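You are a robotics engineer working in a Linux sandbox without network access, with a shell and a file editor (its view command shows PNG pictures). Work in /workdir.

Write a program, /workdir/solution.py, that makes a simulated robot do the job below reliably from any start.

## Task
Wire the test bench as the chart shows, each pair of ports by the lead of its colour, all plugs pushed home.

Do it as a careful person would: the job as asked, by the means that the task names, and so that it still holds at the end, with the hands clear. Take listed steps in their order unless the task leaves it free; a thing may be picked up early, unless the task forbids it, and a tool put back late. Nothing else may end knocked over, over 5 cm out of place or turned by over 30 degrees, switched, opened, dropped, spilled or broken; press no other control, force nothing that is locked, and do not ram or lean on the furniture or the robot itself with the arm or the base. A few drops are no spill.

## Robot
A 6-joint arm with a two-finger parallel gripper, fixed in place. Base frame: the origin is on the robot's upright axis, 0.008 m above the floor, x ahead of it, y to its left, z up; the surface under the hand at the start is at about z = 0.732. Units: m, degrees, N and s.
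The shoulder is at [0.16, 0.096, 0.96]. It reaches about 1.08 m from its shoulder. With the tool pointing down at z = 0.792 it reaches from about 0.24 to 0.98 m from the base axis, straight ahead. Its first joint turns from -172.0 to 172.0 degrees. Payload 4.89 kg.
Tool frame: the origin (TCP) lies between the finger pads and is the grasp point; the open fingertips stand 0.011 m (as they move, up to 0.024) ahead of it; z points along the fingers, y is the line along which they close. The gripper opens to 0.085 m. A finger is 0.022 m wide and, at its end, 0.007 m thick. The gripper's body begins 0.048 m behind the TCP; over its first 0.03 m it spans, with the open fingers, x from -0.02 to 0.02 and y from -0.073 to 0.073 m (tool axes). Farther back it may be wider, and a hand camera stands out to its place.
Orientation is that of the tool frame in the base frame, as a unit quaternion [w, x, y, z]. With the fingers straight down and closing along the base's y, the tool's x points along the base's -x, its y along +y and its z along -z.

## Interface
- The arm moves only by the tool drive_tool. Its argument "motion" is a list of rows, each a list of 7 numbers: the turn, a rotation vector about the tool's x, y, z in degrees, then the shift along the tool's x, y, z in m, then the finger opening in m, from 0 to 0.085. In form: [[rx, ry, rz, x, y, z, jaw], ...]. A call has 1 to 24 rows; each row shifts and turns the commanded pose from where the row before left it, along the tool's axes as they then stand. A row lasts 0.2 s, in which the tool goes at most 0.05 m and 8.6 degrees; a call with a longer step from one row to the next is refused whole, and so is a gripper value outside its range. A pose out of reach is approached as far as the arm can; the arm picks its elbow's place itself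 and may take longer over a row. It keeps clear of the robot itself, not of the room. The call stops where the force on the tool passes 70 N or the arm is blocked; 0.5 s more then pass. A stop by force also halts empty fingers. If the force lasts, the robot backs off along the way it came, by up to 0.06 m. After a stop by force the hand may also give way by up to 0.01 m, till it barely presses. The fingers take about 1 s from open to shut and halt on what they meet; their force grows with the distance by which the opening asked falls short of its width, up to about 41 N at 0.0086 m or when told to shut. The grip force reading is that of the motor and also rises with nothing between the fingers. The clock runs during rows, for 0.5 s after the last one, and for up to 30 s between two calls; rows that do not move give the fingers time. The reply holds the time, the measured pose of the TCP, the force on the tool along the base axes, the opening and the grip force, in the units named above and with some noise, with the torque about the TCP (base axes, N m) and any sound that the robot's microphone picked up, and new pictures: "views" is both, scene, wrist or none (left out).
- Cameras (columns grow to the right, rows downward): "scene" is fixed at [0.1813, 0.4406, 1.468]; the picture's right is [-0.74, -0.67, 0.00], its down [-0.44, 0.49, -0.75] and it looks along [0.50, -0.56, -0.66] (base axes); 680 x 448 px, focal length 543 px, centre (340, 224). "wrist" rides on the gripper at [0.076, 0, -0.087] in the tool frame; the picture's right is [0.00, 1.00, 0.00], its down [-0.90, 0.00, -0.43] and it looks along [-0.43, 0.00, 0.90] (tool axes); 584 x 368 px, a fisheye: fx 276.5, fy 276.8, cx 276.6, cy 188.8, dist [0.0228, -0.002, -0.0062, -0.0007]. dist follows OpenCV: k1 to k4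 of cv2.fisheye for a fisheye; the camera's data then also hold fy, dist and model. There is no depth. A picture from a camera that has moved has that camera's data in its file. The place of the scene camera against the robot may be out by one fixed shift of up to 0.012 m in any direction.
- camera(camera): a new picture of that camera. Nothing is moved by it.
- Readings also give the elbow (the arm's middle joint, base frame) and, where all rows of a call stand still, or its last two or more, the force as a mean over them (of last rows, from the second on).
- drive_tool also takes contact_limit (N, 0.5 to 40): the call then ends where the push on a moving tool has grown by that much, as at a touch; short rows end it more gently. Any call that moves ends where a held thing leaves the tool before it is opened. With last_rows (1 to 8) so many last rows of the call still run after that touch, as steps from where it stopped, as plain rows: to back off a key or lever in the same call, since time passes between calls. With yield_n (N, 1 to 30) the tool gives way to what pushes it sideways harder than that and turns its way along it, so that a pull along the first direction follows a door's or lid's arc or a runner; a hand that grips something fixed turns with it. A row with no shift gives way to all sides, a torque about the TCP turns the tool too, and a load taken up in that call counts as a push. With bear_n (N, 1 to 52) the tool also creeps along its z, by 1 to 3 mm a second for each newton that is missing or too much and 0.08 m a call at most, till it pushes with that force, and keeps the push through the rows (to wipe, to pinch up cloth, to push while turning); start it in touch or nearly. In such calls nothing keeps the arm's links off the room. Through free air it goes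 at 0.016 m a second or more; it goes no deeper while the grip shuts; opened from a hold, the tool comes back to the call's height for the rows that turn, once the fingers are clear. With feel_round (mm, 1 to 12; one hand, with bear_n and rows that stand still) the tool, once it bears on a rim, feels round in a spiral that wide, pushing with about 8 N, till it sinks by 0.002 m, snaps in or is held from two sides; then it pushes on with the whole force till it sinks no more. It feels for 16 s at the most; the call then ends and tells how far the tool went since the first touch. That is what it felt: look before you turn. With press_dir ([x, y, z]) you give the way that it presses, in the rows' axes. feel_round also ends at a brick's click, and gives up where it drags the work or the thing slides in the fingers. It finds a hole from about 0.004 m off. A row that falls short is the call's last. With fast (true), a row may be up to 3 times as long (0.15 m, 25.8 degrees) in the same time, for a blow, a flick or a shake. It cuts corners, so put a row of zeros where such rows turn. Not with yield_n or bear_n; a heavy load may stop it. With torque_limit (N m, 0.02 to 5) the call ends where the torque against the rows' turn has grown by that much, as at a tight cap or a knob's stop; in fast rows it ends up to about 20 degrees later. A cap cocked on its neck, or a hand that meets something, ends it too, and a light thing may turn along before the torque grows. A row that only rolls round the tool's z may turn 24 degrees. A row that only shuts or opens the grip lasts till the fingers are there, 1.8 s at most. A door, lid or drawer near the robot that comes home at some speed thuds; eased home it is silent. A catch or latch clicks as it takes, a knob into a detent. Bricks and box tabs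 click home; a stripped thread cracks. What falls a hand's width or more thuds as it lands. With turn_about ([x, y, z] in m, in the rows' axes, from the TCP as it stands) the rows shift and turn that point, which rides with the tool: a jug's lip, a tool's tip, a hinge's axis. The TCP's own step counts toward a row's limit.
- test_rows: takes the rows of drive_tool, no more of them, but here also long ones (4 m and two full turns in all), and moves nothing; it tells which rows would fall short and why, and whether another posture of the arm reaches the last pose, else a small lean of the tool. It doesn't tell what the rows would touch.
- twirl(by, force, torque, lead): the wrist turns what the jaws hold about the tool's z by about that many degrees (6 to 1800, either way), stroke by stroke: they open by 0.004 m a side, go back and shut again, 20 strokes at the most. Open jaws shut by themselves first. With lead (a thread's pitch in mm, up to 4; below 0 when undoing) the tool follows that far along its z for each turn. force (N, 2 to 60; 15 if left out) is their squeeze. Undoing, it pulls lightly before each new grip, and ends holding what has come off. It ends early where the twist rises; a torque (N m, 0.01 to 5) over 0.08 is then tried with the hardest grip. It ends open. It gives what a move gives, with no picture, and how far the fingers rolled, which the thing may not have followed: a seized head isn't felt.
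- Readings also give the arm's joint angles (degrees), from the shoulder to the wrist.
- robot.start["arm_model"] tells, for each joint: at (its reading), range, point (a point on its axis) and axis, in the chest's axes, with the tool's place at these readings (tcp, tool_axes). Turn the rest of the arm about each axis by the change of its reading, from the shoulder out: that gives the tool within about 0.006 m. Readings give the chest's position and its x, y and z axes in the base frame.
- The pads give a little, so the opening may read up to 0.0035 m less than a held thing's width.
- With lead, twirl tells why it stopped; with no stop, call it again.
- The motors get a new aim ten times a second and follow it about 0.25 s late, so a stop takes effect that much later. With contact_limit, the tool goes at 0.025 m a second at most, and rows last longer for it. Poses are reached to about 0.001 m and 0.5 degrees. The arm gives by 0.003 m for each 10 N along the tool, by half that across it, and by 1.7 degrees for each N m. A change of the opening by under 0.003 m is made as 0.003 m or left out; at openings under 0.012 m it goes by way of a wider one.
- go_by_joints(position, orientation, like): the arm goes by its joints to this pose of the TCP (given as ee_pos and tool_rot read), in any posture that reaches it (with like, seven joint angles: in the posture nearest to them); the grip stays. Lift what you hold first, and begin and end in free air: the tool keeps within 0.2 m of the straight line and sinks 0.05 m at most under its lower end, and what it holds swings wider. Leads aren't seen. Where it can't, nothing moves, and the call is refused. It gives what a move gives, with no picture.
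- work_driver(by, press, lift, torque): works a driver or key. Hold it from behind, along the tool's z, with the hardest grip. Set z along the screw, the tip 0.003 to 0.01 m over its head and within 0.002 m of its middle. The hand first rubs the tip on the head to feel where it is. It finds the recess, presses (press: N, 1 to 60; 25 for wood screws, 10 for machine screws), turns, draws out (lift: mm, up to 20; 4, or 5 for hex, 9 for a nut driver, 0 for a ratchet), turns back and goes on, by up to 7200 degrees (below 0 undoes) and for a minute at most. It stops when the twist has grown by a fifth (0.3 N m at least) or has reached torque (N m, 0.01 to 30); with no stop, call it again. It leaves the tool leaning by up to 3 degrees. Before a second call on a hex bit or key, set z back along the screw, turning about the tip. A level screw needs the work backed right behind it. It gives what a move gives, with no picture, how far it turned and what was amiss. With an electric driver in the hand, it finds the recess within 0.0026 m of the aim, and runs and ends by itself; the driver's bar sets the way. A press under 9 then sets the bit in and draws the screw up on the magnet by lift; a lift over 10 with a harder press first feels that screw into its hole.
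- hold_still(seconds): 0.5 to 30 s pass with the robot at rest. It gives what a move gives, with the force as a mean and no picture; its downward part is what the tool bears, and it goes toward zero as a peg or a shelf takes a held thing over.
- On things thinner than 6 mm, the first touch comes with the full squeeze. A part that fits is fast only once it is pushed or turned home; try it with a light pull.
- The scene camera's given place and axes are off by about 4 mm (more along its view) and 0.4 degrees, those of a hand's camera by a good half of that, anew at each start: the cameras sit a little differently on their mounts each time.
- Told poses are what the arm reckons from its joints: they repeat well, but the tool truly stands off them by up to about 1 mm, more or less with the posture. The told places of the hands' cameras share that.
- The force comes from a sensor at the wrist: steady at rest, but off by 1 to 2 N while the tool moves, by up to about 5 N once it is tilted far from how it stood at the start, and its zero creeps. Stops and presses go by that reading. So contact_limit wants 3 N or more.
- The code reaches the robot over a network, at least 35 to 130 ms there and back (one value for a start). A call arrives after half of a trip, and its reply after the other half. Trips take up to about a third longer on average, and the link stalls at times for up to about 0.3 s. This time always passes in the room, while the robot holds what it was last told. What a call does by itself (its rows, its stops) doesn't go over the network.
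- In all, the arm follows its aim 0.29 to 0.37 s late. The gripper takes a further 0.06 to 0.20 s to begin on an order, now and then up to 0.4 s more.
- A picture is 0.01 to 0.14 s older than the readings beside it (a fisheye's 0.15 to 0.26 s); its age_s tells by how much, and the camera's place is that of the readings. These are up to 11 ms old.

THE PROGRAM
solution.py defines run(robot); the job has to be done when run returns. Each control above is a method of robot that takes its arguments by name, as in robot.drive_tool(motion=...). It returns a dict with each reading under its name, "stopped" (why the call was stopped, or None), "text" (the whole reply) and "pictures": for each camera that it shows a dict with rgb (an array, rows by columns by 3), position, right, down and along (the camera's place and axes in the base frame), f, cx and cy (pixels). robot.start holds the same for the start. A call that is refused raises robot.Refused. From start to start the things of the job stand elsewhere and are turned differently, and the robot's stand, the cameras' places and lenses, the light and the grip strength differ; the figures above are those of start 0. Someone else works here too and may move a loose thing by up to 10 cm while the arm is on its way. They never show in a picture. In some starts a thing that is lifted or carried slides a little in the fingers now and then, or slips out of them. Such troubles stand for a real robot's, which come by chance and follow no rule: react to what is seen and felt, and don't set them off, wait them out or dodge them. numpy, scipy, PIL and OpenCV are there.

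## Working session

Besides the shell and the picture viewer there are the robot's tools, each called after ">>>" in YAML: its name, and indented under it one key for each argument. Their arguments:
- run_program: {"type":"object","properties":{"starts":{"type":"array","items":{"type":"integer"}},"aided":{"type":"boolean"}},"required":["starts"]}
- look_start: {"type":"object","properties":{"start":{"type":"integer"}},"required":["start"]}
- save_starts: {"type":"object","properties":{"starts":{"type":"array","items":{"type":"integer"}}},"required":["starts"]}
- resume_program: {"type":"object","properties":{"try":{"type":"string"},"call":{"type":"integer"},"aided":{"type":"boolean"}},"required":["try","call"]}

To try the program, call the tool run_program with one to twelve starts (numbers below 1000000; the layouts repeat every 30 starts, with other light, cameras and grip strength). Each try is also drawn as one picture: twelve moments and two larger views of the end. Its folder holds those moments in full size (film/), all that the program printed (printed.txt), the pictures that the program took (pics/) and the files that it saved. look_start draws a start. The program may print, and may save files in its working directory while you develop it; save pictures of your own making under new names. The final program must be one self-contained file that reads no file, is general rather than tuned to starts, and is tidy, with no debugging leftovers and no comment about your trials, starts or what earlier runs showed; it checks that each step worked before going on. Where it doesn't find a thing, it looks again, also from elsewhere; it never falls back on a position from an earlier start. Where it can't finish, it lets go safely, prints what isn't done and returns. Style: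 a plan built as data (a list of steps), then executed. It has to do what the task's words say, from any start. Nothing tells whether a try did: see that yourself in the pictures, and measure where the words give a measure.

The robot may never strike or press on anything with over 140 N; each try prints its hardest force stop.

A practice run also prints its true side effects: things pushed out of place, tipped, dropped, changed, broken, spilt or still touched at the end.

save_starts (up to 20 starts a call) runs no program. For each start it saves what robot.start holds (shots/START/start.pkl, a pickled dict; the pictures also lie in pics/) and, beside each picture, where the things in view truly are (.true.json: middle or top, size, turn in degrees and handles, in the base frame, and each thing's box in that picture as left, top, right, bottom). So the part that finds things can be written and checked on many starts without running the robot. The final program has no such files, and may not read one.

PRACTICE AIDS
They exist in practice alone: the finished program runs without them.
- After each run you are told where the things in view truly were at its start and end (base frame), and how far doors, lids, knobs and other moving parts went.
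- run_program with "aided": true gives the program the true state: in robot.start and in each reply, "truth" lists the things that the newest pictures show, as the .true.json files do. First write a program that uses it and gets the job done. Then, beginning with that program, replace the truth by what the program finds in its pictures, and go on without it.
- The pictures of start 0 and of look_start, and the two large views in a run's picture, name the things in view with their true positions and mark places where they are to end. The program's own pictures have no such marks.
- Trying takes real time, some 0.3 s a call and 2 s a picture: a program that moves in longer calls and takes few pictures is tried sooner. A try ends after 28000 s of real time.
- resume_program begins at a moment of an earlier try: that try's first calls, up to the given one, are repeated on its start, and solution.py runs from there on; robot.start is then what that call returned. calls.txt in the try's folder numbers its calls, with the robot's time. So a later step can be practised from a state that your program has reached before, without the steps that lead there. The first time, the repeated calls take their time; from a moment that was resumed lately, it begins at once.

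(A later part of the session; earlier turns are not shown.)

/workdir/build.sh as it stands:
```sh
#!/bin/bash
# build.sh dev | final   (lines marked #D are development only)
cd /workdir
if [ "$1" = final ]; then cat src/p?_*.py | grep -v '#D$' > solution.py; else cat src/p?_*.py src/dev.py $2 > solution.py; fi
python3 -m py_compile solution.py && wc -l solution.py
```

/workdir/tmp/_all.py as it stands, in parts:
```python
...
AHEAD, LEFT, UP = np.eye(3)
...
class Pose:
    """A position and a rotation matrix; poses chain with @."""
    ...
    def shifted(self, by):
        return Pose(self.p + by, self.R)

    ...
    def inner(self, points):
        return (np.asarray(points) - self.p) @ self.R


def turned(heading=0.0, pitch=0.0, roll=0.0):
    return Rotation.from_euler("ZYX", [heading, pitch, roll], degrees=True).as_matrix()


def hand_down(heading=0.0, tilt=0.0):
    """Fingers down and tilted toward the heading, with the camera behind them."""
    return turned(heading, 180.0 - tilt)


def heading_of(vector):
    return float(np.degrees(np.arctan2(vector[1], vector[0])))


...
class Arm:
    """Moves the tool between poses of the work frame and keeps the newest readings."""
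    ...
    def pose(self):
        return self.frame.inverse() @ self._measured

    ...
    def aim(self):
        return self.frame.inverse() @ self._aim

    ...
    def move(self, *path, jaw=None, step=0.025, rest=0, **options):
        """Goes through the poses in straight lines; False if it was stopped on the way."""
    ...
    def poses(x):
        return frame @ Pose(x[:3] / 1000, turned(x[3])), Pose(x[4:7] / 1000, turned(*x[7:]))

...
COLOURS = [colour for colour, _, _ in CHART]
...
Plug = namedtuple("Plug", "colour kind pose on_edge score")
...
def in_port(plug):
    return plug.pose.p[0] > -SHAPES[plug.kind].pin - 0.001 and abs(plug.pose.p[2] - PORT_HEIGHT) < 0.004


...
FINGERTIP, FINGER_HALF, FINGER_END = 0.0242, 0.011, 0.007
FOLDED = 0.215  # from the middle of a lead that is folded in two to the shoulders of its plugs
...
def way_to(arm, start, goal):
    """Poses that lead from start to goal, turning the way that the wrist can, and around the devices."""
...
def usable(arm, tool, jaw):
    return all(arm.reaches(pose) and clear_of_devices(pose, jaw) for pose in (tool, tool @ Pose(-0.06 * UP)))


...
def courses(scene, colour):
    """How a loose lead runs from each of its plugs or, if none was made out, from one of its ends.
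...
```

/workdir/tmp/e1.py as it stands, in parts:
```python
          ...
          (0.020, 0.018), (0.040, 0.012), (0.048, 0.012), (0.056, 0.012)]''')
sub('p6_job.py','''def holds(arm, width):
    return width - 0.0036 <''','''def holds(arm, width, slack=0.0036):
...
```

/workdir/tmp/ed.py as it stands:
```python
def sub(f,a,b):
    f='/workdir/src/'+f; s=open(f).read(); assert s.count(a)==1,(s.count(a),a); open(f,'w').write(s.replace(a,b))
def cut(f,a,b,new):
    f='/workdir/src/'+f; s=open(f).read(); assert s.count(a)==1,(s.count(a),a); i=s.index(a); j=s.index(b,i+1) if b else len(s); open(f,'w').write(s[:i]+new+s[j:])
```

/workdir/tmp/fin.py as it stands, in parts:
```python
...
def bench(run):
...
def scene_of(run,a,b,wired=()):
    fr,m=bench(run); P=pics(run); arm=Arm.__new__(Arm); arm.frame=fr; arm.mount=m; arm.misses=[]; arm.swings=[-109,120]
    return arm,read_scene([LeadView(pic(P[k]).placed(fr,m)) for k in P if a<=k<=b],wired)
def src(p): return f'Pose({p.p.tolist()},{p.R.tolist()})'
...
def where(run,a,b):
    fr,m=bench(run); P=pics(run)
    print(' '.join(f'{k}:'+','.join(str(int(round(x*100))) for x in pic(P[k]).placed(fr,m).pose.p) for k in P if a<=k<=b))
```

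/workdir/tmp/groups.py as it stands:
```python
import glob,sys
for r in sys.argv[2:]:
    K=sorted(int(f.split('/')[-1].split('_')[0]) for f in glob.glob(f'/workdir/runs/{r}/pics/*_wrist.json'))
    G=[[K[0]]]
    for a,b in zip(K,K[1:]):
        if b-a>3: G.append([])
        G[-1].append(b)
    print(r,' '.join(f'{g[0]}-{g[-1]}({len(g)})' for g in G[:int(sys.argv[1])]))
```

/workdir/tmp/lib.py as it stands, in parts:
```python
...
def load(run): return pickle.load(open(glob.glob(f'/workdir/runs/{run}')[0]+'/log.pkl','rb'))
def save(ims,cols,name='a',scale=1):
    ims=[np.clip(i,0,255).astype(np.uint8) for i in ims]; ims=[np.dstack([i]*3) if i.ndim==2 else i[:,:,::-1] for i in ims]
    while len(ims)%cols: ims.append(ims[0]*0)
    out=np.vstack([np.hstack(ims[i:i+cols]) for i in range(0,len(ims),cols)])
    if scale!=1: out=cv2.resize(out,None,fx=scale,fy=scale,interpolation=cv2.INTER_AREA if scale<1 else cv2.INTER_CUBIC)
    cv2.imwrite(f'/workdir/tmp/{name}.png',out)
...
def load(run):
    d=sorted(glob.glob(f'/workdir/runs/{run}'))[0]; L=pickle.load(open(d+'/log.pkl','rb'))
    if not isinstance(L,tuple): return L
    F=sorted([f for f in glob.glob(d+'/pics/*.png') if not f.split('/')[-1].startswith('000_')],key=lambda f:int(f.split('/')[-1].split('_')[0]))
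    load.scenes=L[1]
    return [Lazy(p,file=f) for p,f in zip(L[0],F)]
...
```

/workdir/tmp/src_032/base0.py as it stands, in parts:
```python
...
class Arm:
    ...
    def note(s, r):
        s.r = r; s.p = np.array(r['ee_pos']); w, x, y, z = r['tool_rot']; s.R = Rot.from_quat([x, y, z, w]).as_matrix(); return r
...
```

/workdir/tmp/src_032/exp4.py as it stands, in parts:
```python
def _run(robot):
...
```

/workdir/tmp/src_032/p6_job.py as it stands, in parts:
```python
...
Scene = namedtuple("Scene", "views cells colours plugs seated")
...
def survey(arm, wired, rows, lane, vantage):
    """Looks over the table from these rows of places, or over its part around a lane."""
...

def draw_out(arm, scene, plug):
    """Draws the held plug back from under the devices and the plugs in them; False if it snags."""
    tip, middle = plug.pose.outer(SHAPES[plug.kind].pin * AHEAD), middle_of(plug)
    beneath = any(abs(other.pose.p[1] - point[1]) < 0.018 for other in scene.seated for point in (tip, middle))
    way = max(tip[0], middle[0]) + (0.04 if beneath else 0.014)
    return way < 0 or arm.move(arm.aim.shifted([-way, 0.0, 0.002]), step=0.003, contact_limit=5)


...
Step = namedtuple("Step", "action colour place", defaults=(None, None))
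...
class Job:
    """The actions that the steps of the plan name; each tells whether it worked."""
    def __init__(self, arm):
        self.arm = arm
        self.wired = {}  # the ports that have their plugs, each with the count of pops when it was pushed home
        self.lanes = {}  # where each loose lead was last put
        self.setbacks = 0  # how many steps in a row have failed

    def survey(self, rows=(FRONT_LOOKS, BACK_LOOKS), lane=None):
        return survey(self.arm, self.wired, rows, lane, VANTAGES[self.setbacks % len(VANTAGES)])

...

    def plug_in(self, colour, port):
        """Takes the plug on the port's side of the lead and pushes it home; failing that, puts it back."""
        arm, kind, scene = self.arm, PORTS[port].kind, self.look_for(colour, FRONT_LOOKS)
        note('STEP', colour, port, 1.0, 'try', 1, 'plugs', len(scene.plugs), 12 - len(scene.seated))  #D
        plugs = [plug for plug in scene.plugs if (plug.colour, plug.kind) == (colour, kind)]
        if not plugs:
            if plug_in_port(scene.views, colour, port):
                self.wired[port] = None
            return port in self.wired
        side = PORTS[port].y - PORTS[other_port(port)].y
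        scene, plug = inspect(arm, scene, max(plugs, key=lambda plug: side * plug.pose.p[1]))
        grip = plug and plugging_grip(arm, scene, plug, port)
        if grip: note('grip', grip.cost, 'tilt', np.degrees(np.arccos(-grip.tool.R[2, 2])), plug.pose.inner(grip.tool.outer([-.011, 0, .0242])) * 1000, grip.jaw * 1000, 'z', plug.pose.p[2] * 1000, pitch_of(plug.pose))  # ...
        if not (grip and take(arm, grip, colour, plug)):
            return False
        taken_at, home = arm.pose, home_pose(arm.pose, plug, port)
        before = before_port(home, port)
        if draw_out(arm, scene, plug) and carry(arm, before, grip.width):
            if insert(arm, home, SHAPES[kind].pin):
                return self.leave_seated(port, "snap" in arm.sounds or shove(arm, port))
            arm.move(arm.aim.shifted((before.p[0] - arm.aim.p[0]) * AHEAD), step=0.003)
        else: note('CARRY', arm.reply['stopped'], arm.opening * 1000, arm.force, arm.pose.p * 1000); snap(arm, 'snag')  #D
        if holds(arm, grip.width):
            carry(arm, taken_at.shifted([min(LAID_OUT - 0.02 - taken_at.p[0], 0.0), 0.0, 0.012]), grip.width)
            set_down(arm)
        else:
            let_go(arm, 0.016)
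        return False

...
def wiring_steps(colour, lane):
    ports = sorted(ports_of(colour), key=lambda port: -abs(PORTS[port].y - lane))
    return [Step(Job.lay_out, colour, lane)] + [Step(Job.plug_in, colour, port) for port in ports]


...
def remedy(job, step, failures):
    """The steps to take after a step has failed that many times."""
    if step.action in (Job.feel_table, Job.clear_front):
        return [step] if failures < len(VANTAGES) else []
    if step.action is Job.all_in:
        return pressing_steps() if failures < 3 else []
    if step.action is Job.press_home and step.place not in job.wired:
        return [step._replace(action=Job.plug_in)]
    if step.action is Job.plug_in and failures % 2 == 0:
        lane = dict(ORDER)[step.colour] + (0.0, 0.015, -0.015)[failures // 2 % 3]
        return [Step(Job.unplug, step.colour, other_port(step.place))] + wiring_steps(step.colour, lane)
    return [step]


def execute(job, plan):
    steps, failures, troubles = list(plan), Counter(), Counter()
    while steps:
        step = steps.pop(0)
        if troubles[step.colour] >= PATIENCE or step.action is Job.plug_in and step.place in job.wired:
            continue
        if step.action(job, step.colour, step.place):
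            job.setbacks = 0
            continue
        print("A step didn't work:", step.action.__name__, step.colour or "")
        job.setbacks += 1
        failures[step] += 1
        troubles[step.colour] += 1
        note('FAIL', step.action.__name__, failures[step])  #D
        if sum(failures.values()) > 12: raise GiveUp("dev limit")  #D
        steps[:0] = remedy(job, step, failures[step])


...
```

```bash
cd /workdir/tmp && python3 - <<'E'
from ed import *
sub('p6_job.py','''def draw_out(arm, scene, plug):''','''def tip_over(arm, scene, colour):
    """Pushes the bend of a lead over toward its upper strand; False if it doesn't stand up or can't be got at."""
    cells = scene.cells[scene.colours == colour]
    ends = np.mean([plug.pose.p for plug in scene.plugs + scene.seated if plug.colour == colour], 0)
    crest = cells[(np.linalg.norm(cells - ends, axis=1) > 0.6 * FOLDED) & (cells[:, 2] > 0.03)]
    note('crest', len(crest))  #D
    if len(crest) < 15:
        return False
    foot = np.median(crest, 0) * [1.0, 1.0, 0.0]
    bend = Pose(foot, turned(heading_of(ends - foot)))
    x, y, z = bend.inner(cells).T
    strands = abs(x - 0.04) < 0.02
    lean = np.sum(strands * y * (z - np.sum(strands * z) / (strands.sum() + 1e-6)))
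    start, end = (bend @ Pose([0.0, way if lean > 0 else -way, FINGERTIP + 0.013], hand_down()) for way in (-0.03, 0.05))
    note('TIP', foot * 1000, lean * 1e3)  #D
    if not (usable(arm, start, 0.0) and usable(arm, end, 0.0)):
        return False
    arm.move(*way_to(arm, arm.aim, start.shifted(0.07 * UP)), jaw=0.0)
    swept = arm.move(start, end, step=0.004, contact_limit=4)
    note('swept', swept, arm.force)  #D
    arm.move(arm.aim.shifted(0.1 * UP), step=0.012)
    return swept


def draw_out(arm, scene, plug):''')
sub('p6_job.py','''    def plug_in(self, colour, port):''','''    def lay_flat(self, colour, _):
        """Tips a lead over where its upright bend keeps a plug on its edge."""
        for _ in range(3):
            scene = self.survey()
            if not any(plug.on_edge for plug in scene.plugs if plug.colour == colour):
                return True
            if not tip_over(self.arm, scene, colour):
                break
        return False

    def plug_in(self, colour, port):''')
sub('p6_job.py','''    if step.action is Job.plug_in and failures % 2 == 0:
        lane''','''    if step.action is Job.plug_in and failures % 2:
        return [Step(Job.lay_flat, step.colour), step]
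    if step.action is Job.plug_in:
        lane''')
sub('p6_job.py','''wiring_steps(step.colour, lane)
    return [step]
''','''wiring_steps(step.colour, lane)
    return [] if step.action is Job.lay_flat else [step]
''')
E
python3 - <<'E'
from fin import *
d=pickle.load(open('loops.pkl','rb'))
for name,cells,col,plugs in d:
    pl=[Plug(p[0],p[1],Pose(p[2],p[3]),p[4],p[5]) for p in plugs if p[0]=='green']
    if not pl: continue
    fr,m=bench('032_start'+name[:3]); arm=Arm.__new__(Arm); arm.frame=fr; arm.swings=[-109,120]; arm._aim=fr@Pose([-.2,-.3,.15],hand_down()); arm.move=lambda *a,**k:True; arm.reply={'force':[0,0,0]}
    print(name,tip_over(arm,Scene([],cells,col,pl,[]),'green'))
E
python3 groups.py 16 032_start723 032_start817; cat ../runs/032_start817/printed.txt
```

```text
crest 991
TIP [-328.  222.    0.] -0.64
swept True [0. 0. 0.]
630:444 True
crest 185
TIP [-264. -480.    0.] 34.89
swept True [0. 0. 0.]
630:506 True
crest 187
TIP [-286. -458.    0.] 51.91
swept True [0. 0. 0.]
630:584 True
crest 131
TIP [-274. -502.    0.] 12.37
swept True [0. 0. 0.]
630:663 True
crest 144
TIP [-275. -492.    0.] -16.41
swept True [0. 0. 0.]
630:743 True
crest 241
TIP [-272. -462.    0.] 11.16
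swept True [0. 0. 0.]
723:561 True
crest 2
723:639 False
032_start723 0-27(19) 35-67(25) 95-125(25) 145-174(25) 195-221(25) 245-272(25) 293-320(25) 342-374(31) 394-402(9) 433-441(9) 473-503(30) 526-586(58) 605-664(58) 673-698(25) 719-726(8) 761-768(8)
032_start817 0-27(19) 36-70(25) 92-120(25) 141-168(25) 192-218(25) 238-264(25) 284-311(25) 330-361(30) 381-406(25) 426-435(9) 468-476(9) 508-514(7) 534-541(8) 576-583(8) 616-620(5) 640-647(8)
A step didn't work: plug_in black
A step didn't work: plug_in black
```

```bash
cd /workdir/tmp && python3 - <<'E'
from fin import *
d=pickle.load(open('loops.pkl','rb'))
for name,cells,col,plugs in d:
    pl=[Plug(p[0],p[1],Pose(p[2],p[3]),p[4],p[5]) for p in plugs if p[0]=='green']
    for c in courses(Scene([],cells,col,pl,[]),'green'):
        print(name,c.from_left,len(c.poses),' '.join(str(int(p.p[2]*1000)) for p in c.poses[::2]))
E
```

```text
630:444 True 43 8 7 8 8 9 8 5 4 4 2 2 3 13 29 38 37 29 23 19 16 12 10
630:444 False 43 6 5 6 7 9 11 15 18 21 27 34 39 33 18 4 2 2 3 4 5 7 9
630:506 True 43 9 8 9 9 9 9 6 4 4 4 4 5 13 29 41 41 33 26 22 19 14 11
630:506 False 43 6 7 7 9 10 13 16 21 24 30 37 41 34 18 5 3 5 4 4 4 8 9
630:584 True 43 8 8 8 9 9 9 7 4 3 2 2 3 10 25 36 35 29 23 15 12 10 8
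630:584 False 43 6 6 5 6 7 9 12 13 17 25 31 36 30 16 2 2 2 3 4 5 9 9
630:663 True 43 8 8 9 9 10 10 8 5 4 4 3 4 9 24 36 36 29 23 18 15 11 9
630:663 False 43 6 6 5 7 8 11 13 17 21 26 33 38 30 15 2 3 4 4 4 6 9 10
630:743 True 43 8 9 8 9 9 10 7 5 4 4 3 4 9 24 34 37 29 23 18 15 12 10
630:743 False 43 6 6 6 7 9 11 14 17 21 25 34 37 27 13 1 3 4 4 4 5 9 10
723:478 False 60 12 8 10 11 6 6 6 7 6 7 9 7 4 3 12 28 42 45 41 37 30 25 18 13 11 10 9 10 12 12
723:561 True 43 9 8 9 11 13 15 21 29 35 40 44 44 32 16 4 3 5 6 6 5 5 4
723:561 False 43 6 5 6 5 4 5 4 6 6 6 3 4 12 27 42 47 42 37 31 24 17 14
723:639 True 43 4 4 5 6 7 7 6 9 10 10 11 9 7 8 3 3 3 3 2 6 6 7
723:639 False 43 4 3 4 4 3 3 4 6 9 10 10 11 8 8 7 3 3 2 3 3 6 7
```

```bash
cd /workdir/tmp && python3 - <<'E'
from ed import *
cut('p6_job.py','def tip_over(','def draw_out(','''def tip_over(arm, start, end):
    """Sweeps the shut fingers from start to end through the upright bend of a lead; False if they don't get through."""
    if not (usable(arm, start, 0.0) and usable(arm, end, 0.0)):
        return False
    swept = (arm.move(*way_to(arm, arm.aim, start.shifted(0.07 * UP)), jaw=0.0)
             and arm.move(start, end, step=0.004, contact_limit=4))
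    note('swept', swept, start.p * 1000, end.p * 1000, arm.force)  #D
    arm.move(arm.aim.shifted(0.1 * UP), step=0.012)
    return swept


''')
cut('p6_job.py','    def lay_flat(','    def plug_in(','''    def lay_flat(self, colour, _):
        """Tips the bend of a lead over if it stands upright, which keeps flat plugs on their edges."""
        sweep = tipping_sweep(self.survey(), colour)
        return not sweep or tip_over(self.arm, *sweep) and not tipping_sweep(self.survey(), colour)

''')
s=open('/workdir/src/p5_grips.py').read()
s+='''

def tipping_sweep(scene, colour):
    """Where the hand starts and ends to push an upright bend over toward its upper strand; None if the lead is flat."""
    for course in courses(scene, colour):
        points = np.array([pose.p for pose in course.poses])
        heights = points[:, 2] * (course.offsets < 0.08)
        if heights.max() > 0.026:
            top = heights.argmax()
            strands = sorted((points[top::-1], points[top:]), key=lambda strand: strand[:10, 2].mean())
            lower, upper = (strand[-1] - points[top] for strand in strands)
            side = 1 if np.cross(lower, upper)[2] > 0 else -1
            foot = Pose([*points[top, :2], FINGERTIP + 0.013], turned(heading_of(lower + upper)))
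            return [foot @ Pose(side * way * LEFT, hand_down()) for way in (-0.03, 0.05)]
    return None
'''
open('/workdir/src/p5_grips.py','w').write(s)
E
python3 - <<'E'
from fin import *
for f in ('loops.pkl','scenes.pkl'):
  d=pickle.load(open(f,'rb'))
  for name,cells,col,plugs in d:
    pl=[Plug(p[0],p[1],Pose(p[2],p[3]),p[4],p[5]) for p in plugs]
    for c in COLOURS:
        s=tipping_sweep(Scene([],cells,col,[p for p in pl if not in_port(p)],[]),c)
        if s: print(name,c,(s[0].p*1000).round(),(s[1].p*1000).round(),round(heading_of(-s[0].R[:,0])))
A={}
for r in ('630','723'):
    fr,m=bench('032_start'+r); A[r]=(src(fr),src(m))
open('/workdir/src/exp6.py','w').write(f'''def _run(robot):
    arm=Arm(robot); job=Job(arm); arm.swings=[-109,120]; arm.jaw=0.0
    arm.frame,arm.mount=({A['630'][0]},{A['630'][1]}) if robot.start['t']<T630+1 and robot.start['t']>T630-1 else ({A['723'][0]},{A['723'][1]})
    print(robot.start['t'],arm.pose.p,arm.opening)
    job.wired={{'HUB 3':0,'PHONE A':0}}
    execute(job,[Step(Job.feel_table)]+wiring_steps('green',-0.475))
    print(job.wired)
''')
E
sed -n '394,408p' ../runs/032_start630/calls.txt | tr '\n' ';'; echo; sed -n '420,436p' ../runs/032_start723/calls.txt | tr '\n' ';'
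```

```text
630:444 green [-391. -102.   37.] [-406. -181.   37.] -11
630:506 green [-259. -449.   37.] [-276. -527.   37.] -12
630:584 green [-285. -427.   37.] [-304. -505.   37.] -14
630:663 green [-268. -472.   37.] [-283. -551.   37.] -10
630:743 green [-267. -464.   37.] [-279. -543.   37.] -9
723:478 green [-478. -357.   37.] [-443. -430.   37.] 26
723:561 green [-271. -492.   37.] [-287. -414.   37.] 12
394 1078.3 s drive_tool;395 1080.9 s drive_tool;396 1087.3 s drive_tool;397 1090.2 s drive_tool;398 1091.4 s drive_tool;399 1092.5 s drive_tool;400 1094.3 s drive_tool;401 1096.0 s drive_tool;402 1098.0 s drive_tool;403 1103.6 s drive_tool;404 1109.1 s drive_tool;405 1111.3 s drive_tool;406 1117.0 s drive_tool;407 1122.3 s drive_tool;408 1127.9 s drive_tool;
420 1123.3 s drive_tool;421 1125.7 s drive_tool;422 1128.0 s drive_tool;423 1130.4 s drive_tool;424 1132.8 s drive_tool;425 1139.2 s drive_tool;426 1141.6 s drive_tool;427 1144.0 s drive_tool;428 1146.4 s drive_tool;429 1148.8 s drive_tool;430 1151.2 s drive_tool;431 1153.6 s drive_tool;432 1156.0 s drive_tool;433 1158.3 s drive_tool;434 1160.7 s drive_tool;435 1163.1 s drive_tool;436 1165.5 s drive_tool;
```

```bash
cd /workdir && sed -i 's/T630/1174.1/g' src/exp6.py && ./build.sh dev src/exp6.py
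```

```text
1669 solution.py
```

>>> resume_program:
  try: "032_start630"
  call: 424

```text
start 630: the program ran to its end; ended at 1653 s after 191 calls; force stops 0; side effects: none; picture: runs/033_start630/film.png
truly, at the start (base frame, m): red test lead middle [0.587, 0.217, 0.738]; red plug middle [0.714, 0.256, 0.741], turned -83.0 degrees; red plug middle [0.713, 0.204, 0.741], turned -85.0 degrees; yellow test lead middle [0.551, 0.143, 0.738]; yellow plug middle [0.67, 0.138, 0.741], turned -107.0 degrees; yellow plug middle [0.672, 0.091, 0.741], turned -107.0 degrees; black test lead middle [0.556, -0.071, 0.741]; black plug middle [0.652, 0.017, 0.741], turned -59.0 degrees; black plug middle [0.68, -0.035, 0.741], turned -68.0 degrees; green test lead middle [0.58, -0.1, 0.739]; green plug middle [0.706, -0.11, 0.74], turned -110.0 degrees; green plug middle [0.691, -0.162, 0.74], turned -104.0 degrees; white test lead middle [0.614, -0.191, 0.738]; white plug middle [0.739, -0.21, 0.74], turned -111.0 degrees; white plug middle [0.72, -0.258, 0.74], turned -111.0 degrees; blue test lead middle [0.568, -0.393, 0.738]
truly, at the end (base frame, m): red plug middle [0.505, 0.227, 0.741], turned -79.0 degrees; yellow test lead middle [0.409, 0.145, 0.738]; yellow plug middle [0.523, 0.184, 0.741], turned -100.0 degrees; yellow plug middle [0.54, 0.097, 0.741], turned -90.0 degrees; black test lead middle [0.401, -0.269, 0.738]; black plug middle [0.529, -0.233, 0.741], turned -93.0 degrees; black plug middle [0.527, -0.309, 0.741], turned -88.0 degrees; green test lead middle [0.667, -0.278, 0.755]; green plug middle [0.772, -0.162, 0.77], turned -88.0 degrees; green plug middle [0.777, -0.391, 0.77], turned -89.0 degrees;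 white test lead middle [0.652, -0.186, 0.752]; white plug middle [0.771, -0.13, 0.77], turned -88.0 degrees; white plug middle [0.774, -0.243, 0.77], turned -89.0 degrees; blue test lead middle [0.408, -0.396, 0.738]; blue plug middle [0.533, -0.34, 0.74], turned -79.0 degrees; blue plug middle [0.528, -0.438, 0.74], turned -89.0 degrees
1174.1 [-0.07491269 -0.43102823  0.13026011] 0.0
A step didn't work: plug_in green
{'HUB 3': 0, 'PHONE A': 0, 'HUB 4': 0, 'PHONE C': 0}
```

```bash
cd /workdir && grep -v 'push\|trim' runs/033_start630/notes.txt | cut -c1-150 | head -40; cat tmp/sc.py | head -20
```

```text
c6 p5 scene 0 views 6 t 1188
c9 p5 level True -0.38 [-0.6 0.8 -0.2] [-90.0 -120.0 0.0]
c34 p29 scene 1 views 24 t 1268
c34 p29 PARK green 1.34 22 to -65 -475
c42 p30 down True [0.1 0.1 0.3] [0.1 1.2 -0.6]
c43 p30 width 3.10 clear 25.62
c61 p35 scene 2 views 5 t 1346
c61 p35 STEP green HUB 4 1.00 try 1 plugs 5 10
c63 p37 seen green USB-A EDGE 0.96 [-89.4 -492.5 9.4] hd -4 pitch -1.25 err 
c63 p37 FAIL plug_in 1
c87 p61 scene 3 views 24 t 1418
c90 p61 swept True [-283.0 -443.5 37.2] [-306.4 -520.0 37.2] [-0.5 0.7 -0.5]
c115 p85 scene 4 views 24 t 1497
c120 p90 scene 5 views 5 t 1515
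c120 p90 STEP green HUB 4 1.00 try 1 plugs 6 10
c122 p92 seen green USB-A  0.95 [-93.4 -504.0 5.1] hd -5 pitch -1.29 err 
c122 p92 grip 0.07 tilt 10.00 [-3.5 0.0 0.2] 28.00 z 4.50 0.00
c123 p93 hover 0.98 [0.3 0.0]
c127 p93 down True [-0.9 0.3 0.3] [-1.2 0.1 -1.0]
c128 p93 width 16.80 clear 1.19
c135 p93 poke 0.00 2.14 [0.1 -0.1] [0.8 0.1 -0.5] 
c159 p98 scene 6 views 5 t 1593
c159 p98 STEP green PHONE C 1.00 try 1 plugs 5 9
c161 p100 seen green USB-C  0.95 [-96.8 -553.6 4.2] hd -67 pitch -0.50 err 
c161 p100 grip 0.67 tilt 10.00 [-7.0 -0.0 0.7] 24.00 z 4.00 0.00
c162 p101 hover 0.98 [0.0 1.3]
c166 p101 down True [-0.4 0.9 -0.0] [-1.1 0.8 0.1]
c167 p101 width 12.70 clear 1.18
c172 p101 poke 0.00 1.88 [-0.1 0.1] [0.8 -0.3 -1.1] 
c191 p101 END real 435 s sim 1652.50
from lib import *
# sc.py run:i,j,k ... [cols=N]  top views of the logged scenes
RGB=[(230,200,0),(0,0,0),(220,30,30),(255,255,255),(30,80,230),(20,160,50),(150,90,40)]
def top(S,label,sc=460):
    im=np.full((int(.5*sc),int(.86*sc),3),130,np.uint8); cells=S['cells'].astype(float)
    def px(P): P=np.atleast_2d(P); return np.rint(np.c_[(.23-P[:,1])*sc,(.006-P[:,0])*sc]).astype(int)
    o=np.argsort(cells[:,2])
    for q,c,z in zip(px(cells[o]),S['colours'][o],cells[o,2]): im[max(q[1]-1,0):max(q[1]+1,0),max(q[0]-1,0):max(q[0]+1,0)]=RGB[c]
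    for c,k,p,R,e,score in S['plugs']:
        s=SHAPES[k]; w=cross_section(k,e)[0]/2+.002
        cv2.polylines(im,[px(Pose(p,R).outer([[0,w,0],[s.pin,0,0],[0,-w,0],[-s.length,-w,0],[-s.length,w,0]]))],True,(0,255,255) if score>.8 else (255,0,255),1)
    cv2.putText(im,label,(3,len(im)-5),0,.45,(0,255,255)); im[-1]=im[:,-1]=0
    return im
if __name__=='__main__':
    ims=[];cols=3
    for a in sys.argv[1:]:
        if a.startswith('cols='): cols=int(a[5:]); continue
        r,idx=a.split(':'); load(r)
        ims+=[top(load.scenes[int(i)],f'{r} s{i} p{load.scenes[int(i)]["pic"]}') for i in idx.split(',')]
    save(ims,cols)
```

>>> resume_program:
  try: "032_start723"
  call: 430

```text
start 723: the program ran to its end; ended at 1744 s after 238 calls; force stops 0; side effects: none; picture: runs/034_start723/film.png
truly, at the start (base frame, m): red test lead middle [0.607, 0.269, 0.75]; red plug middle [0.735, 0.291, 0.753], turned -92.0 degrees; red plug middle [0.734, 0.239, 0.753], turned -92.0 degrees; yellow test lead middle [0.613, 0.115, 0.75]; yellow plug middle [0.72, 0.183, 0.753], turned -69.0 degrees; yellow plug middle [0.738, 0.135, 0.753], turned -69.0 degrees; black test lead middle [0.599, 0.002, 0.75]; black plug middle [0.709, 0.072, 0.753], turned -69.0 degrees; black plug middle [0.727, 0.023, 0.753], turned -69.0 degrees; green test lead middle [0.619, -0.153, 0.751]; green plug middle [0.707, -0.059, 0.752], turned -53.0 degrees; green plug middle [0.728, -0.099, 0.752], turned -53.0 degrees; white test lead middle [0.586, -0.204, 0.752]; white plug middle [0.712, -0.165, 0.752], turned -80.0 degrees; white plug middle [0.696, -0.186, 0.752], turned -63.0 degrees; blue test lead middle [0.656, -0.258, 0.751]
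truly, at the end (base frame, m): red test lead middle [0.413, 0.192, 0.75]; red plug middle [0.538, 0.247, 0.753], turned -88.0 degrees; red plug middle [0.539, 0.163, 0.753], turned -78.0 degrees; yellow test lead middle [0.401, 0.331, 0.75]; yellow plug middle [0.519, 0.38, 0.753], turned -92.0 degrees; yellow plug middle [0.529, 0.293, 0.753], turned -84.0 degrees; black plug middle [0.56, -0.106, 0.753], turned -94.0 degrees; green test lead middle [0.708, -0.204, 0.766]; green plug middle [0.808, -0.084, 0.782], turned -85.0 degrees; green plug middle [0.826, -0.312, 0.782], turned -86.0 degrees; white test lead middle [0.69, -0.115, 0.763]; white plug middle [0.806, -0.052, 0.781], turned -86.0 degrees; white plug middle [0.814, -0.164, 0.781], turned -86.0 degrees; blue test lead middle [0.453, -0.338, 0.75]; blue plug middle [0.569, -0.295, 0.752], turned -89.0 degrees; blue plug middle [0.583, -0.37, 0.752], turned -90.0 degrees
1151.2 [-0.15013376 -0.22723387  0.15072461] 0.0
A step didn't work: plug_in green
A step didn't work: plug_in green
{'HUB 3': 0, 'PHONE A': 0, 'HUB 4': 0, 'PHONE C': 0}
```

```bash
cd /workdir && grep -v 'push\|trim\|down\|hover' runs/034_start723/notes.txt | cut -c1-130 | head -30; cd tmp; python3 sc.py 033_start630:3,4,6 034_start723:1,2,3,4,5,6
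```

```text
c6 p5 scene 0 views 6 t 1165
c9 p5 level True -0.12 [0.9 0.8 -0.6] [-90.0 -100.0 0.0]
c34 p29 scene 1 views 24 t 1241
c34 p29 PARK green 0.28 0 to -65 -475
c41 p30 width 2.30 clear 12.96
c59 p35 scene 2 views 5 t 1319
c59 p35 STEP green HUB 4 1.00 try 1 plugs 4 10
c61 p37 seen green USB-A EDGE 0.97 [-82.0 -418.0 9.2] hd 9 pitch -0.50 err 
c61 p37 FAIL plug_in 1
c85 p61 scene 3 views 24 t 1387
c88 p61 swept True [-263.4 -492.1 37.2] [-280.5 -413.9 37.2] [0.1 0.3 -0.3]
c113 p85 scene 4 views 24 t 1464
c118 p90 scene 5 views 5 t 1481
c118 p90 STEP green HUB 4 1.00 try 1 plugs 5 10
c120 p92 seen green USB-A  0.95 [-82.1 -408.4 4.3] hd 5 pitch -1.01 err 
c120 p92 FAIL plug_in 2
c144 p116 scene 6 views 24 t 1549
c144 p116 PARK green 0.64 9 to -65 -459
c150 p117 width 3.10 clear 0.78
c168 p122 scene 7 views 5 t 1620
c168 p122 STEP green HUB 4 1.00 try 1 plugs 4 10
c170 p124 seen green USB-A  0.95 [-86.3 -406.3 4.7] hd 2 pitch 0.01 err 
c170 p124 grip 0.15 tilt 10.00 [-3.5 0.0 0.2] 28.00 z 4.50 -0.00
c177 p125 width 16.90 clear 0.79
c183 p125 poke 0.00 2.28 [0.1 -0.0] [-0.9 -0.4 -0.8] 
c205 p130 scene 8 views 5 t 1688
c205 p130 STEP green PHONE C 1.00 try 1 plugs 3 9
c207 p132 seen green USB-C  0.94 [-63.3 -482.6 4.7] hd -41 pitch -0.55 err 
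c207 p132 grip 0.07 tilt 10.00 [-3.5 -0.0 0.7] 24.00 z 4.00 0.00
c216 p133 width 12.70 clear 1.58
```

View /workdir/tmp/a.png

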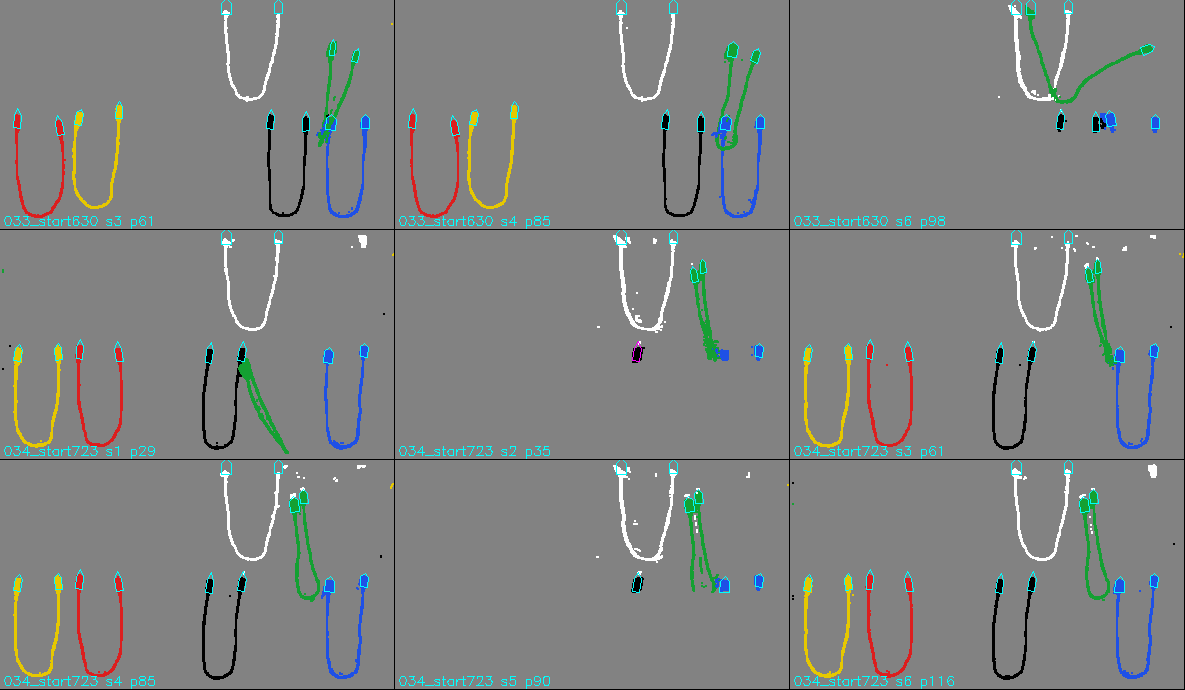

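```bash
cd /workdir && ./build.sh final; cd tmp; python3 groups.py 60 032_start817 | cut -c250-; python3 groups.py 60 032_start661 032_start692 | rev | cut -c1-150 | rev
```

```text
1568 solution.py
75-881(7) 902-960(58) 983-990(8) 1028-1035(8) 1071-1077(7) 1097-1104(8) 1140-1147(8) 1182-1187(6) 1207-1213(7) 1233-1238(6) 1259-1265(7) 1286-1292(7) 1312-1318(7) 1336-1343(7) 1364-1370(7) 1387-1392(6) 1413-1418(6) 1439-1444(6) 1462-1466(5)bash: rev: command not found
bash: rev: command not found
Exception ignored on flushing sys.stdout:
BrokenPipeError: [Errno 32] Broken pipe
```

```bash
cd /workdir/tmp; python3 groups.py 60 032_start661 032_start692 | python3 -c "
import sys
for l in sys.stdin: print(l[-230:],end='')"; python3 - <<'E'
from fin import *
where('032_start817',902,915)
W=['HUB 3','PHONE A','HUB 4','PHONE C','HUB 1','PHONE B','SUPPLY +','BOOT BOX +']
ims=[]
for a,b in ((902,907),(910,933),(983,988)):
    arm,s=scene_of('032_start817',a,b,W); ims.append(top(s,f'817:{a}'))
    print([(p.colour,(p.pose.p*1000).round().tolist(),round(p.score,2)) for p in s.plugs if p.colour=='black'])
save(ims,3)
E
```

```text
06(7) 826-833(8) 865-872(8) 907-913(7) 936-943(8) 976-983(8) 1015-1020(6) 1041-1047(7) 1067-1072(6) 1090-1096(7) 1115-1121(7) 1139-1145(7) 1162-1168(7) 1184-1191(7) 1212-1217(6) 1226-1231(6) 1249-1254(6) 1275-1280(6) 1300-1304(5)
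(7) 865-872(8) 907-915(8) 945-951(7) 971-978(8) 1011-1019(8) 1051-1056(6) 1075-1081(7) 1100-1105(6) 1122-1128(7) 1145-1151(7) 1167-1174(7) 1192-1198(7) 1215-1221(7) 1240-1246(6) 1255-1260(6) 1278-1283(6) 1300-1305(6) 1325-1330(5)
902:-23,-8,24 903:-14,0,24 904:-23,7,24 905:-14,15,24 906:-23,22,24 907:-14,9,15 908:-18,-12,15 909:-24,24,22 910:-15,17,22 911:-24,9,22 912:-15,2,22 913:-24,-6,22 914:-15,-13,22 915:-24,-21,22
[('black', [-75.0, 85.0, 4.0], 0.97), ('black', [-106.0, -28.0, 4.0], 0.96)]
[('black', [-75.0, 85.0, 4.0], 0.97), ('black', [-106.0, -28.0, 4.0], 0.86)]
[('black', [-78.0, 131.0, 4.0], 0.97), ('black', [-76.0, 18.0, 5.0], 0.96)]
```

View /workdir/tmp/a.png

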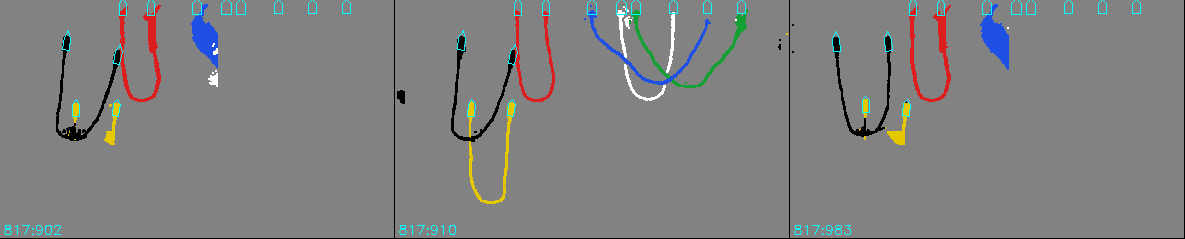

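```bash
cd /workdir && awk 'length>120{print FILENAME": "FNR}' solution.py; grep -n 'note(\|TAG\|#D\|snap(\|open(\|truth' solution.py; python3 -m pyflakes solution.py 2>&1 | head; diff tmp/final_032.py solution.py; cp solution.py tmp/final_035.py; rm -rf tmp/src_035; cp -r src tmp/src_035; df -h /workdir | tail -1; free -m | head -2
```

```text
1018:VANTAGES = [(0.0, 0.0, 0.15), (-0.015, 0.02, 0.13), (0.015, -0.02, 0.165)]
1359:        return survey(self.arm, self.wired, rows, lane, VANTAGES[self.setbacks % len(VANTAGES)])
1522:        return [step] if failures < len(VANTAGES) else []
python3.13: No module named pyflakes
989a990,1004
> def tipping_sweep(scene, colour):
>     """Where the hand starts and ends to push an upright bend over toward its upper strand; None if the lead is flat."""
>     for course in courses(scene, colour):
>         points = np.array([pose.p for pose in course.poses])
>         heights = points[:, 2] * (course.offsets < 0.08)
>         if heights.max() > 0.026:
>             top = heights.argmax()
>             strands = sorted((points[top::-1], points[top:]), key=lambda strand: strand[:10, 2].mean())
>             lower, upper = (strand[-1] - points[top] for strand in strands)
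>             side = 1 if np.cross(lower, upper)[2] > 0 else -1
>             foot = Pose([*points[top, :2], FINGERTIP + 0.013], turned(heading_of(lower + upper)))
>             return [foot @ Pose(side * way * LEFT, hand_down()) for way in (-0.03, 0.05)]
>     return None
> 
> 
1208a1224,1233
> def tip_over(arm, start, end):
>     """Sweeps the shut fingers from start to end through the upright bend of a lead; False if they don't get through."""
>     if not (usable(arm, start, 0.0) and usable(arm, end, 0.0)):
>         return False
>     swept = (arm.move(*way_to(arm, arm.aim, start.shifted(0.07 * UP)), jaw=0.0)
>              and arm.move(start, end, step=0.004, contact_limit=4))
>     arm.move(arm.aim.shifted(0.1 * UP), step=0.012)
>     return swept
> 
> 
1398a1424,1428
>     def lay_flat(self, colour, _):
>         """Tips the bend of a lead over if it stands upright, which keeps flat plugs on their edges."""
>         sweep = tipping_sweep(self.survey(), colour)
>         return not sweep or tip_over(self.arm, *sweep) and not tipping_sweep(self.survey(), colour)
> 
1497c1527,1529
<     if step.action is Job.plug_in and failures % 2 == 0:
---
>     if step.action is Job.plug_in and failures % 2:
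>         return [Step(Job.lay_flat, step.colour), step]
>     if step.action is Job.plug_in:
1500c1532
<     return [step]
---
>     return [] if step.action is Job.lay_flat else [step]
/dev/vda        252G   14G   68G  17% /
               total        used        free      shared  buff/cache   available
Mem:            3984         384        3379          13         516        3600
```

```bash
cd /workdir/tmp && python3 - <<'E'
from ed import *
sub('p6_job.py','# how many steps in a row have failed','# how often the step at hand has failed before')
sub('p6_job.py','''        if step.action(job, step.colour, step.place):
            job.setbacks = 0
            continue
''','''        job.setbacks = failures[step]
        if step.action(job, step.colour, step.place):
            continue
''')
sub('p6_job.py','''        job.setbacks += 1
''','')
E
cd .. && ./build.sh final && awk 'length>120{print FILENAME": "FNR}' solution.py; sed -n '/^def remedy/,/^def run/p' solution.py; cp solution.py tmp/final_035.py; rm -rf tmp/src_035; cp -r src tmp/src_035
```

```text
1567 solution.py
def remedy(job, step, failures):
    """The steps to take after a step has failed that many times."""
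    if step.action in (Job.feel_table, Job.clear_front):
        return [step] if failures < len(VANTAGES) else []
    if step.action is Job.all_in:
        return pressing_steps() if failures < 3 else []
    if step.action is Job.press_home and step.place not in job.wired:
        return [step._replace(action=Job.plug_in)]
    if step.action is Job.plug_in and failures % 2:
        return [Step(Job.lay_flat, step.colour), step]
    if step.action is Job.plug_in:
        lane = dict(ORDER)[step.colour] + (0.0, 0.015, -0.015)[failures // 2 % 3]
        return [Step(Job.unplug, step.colour, other_port(step.place))] + wiring_steps(step.colour, lane)
    return [] if step.action is Job.lay_flat else [step]


def execute(job, plan):
    steps, failures, troubles = list(plan), Counter(), Counter()
    while steps:
        step = steps.pop(0)
        if troubles[step.colour] >= PATIENCE or step.action is Job.plug_in and step.place in job.wired:
            continue
        job.setbacks = failures[step]
        if step.action(job, step.colour, step.place):
            continue
        print("A step didn't work:", step.action.__name__, step.colour or "")
        failures[step] += 1
        troubles[step.colour] += 1
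        steps[:0] = remedy(job, step, failures[step])


def run(robot):
```

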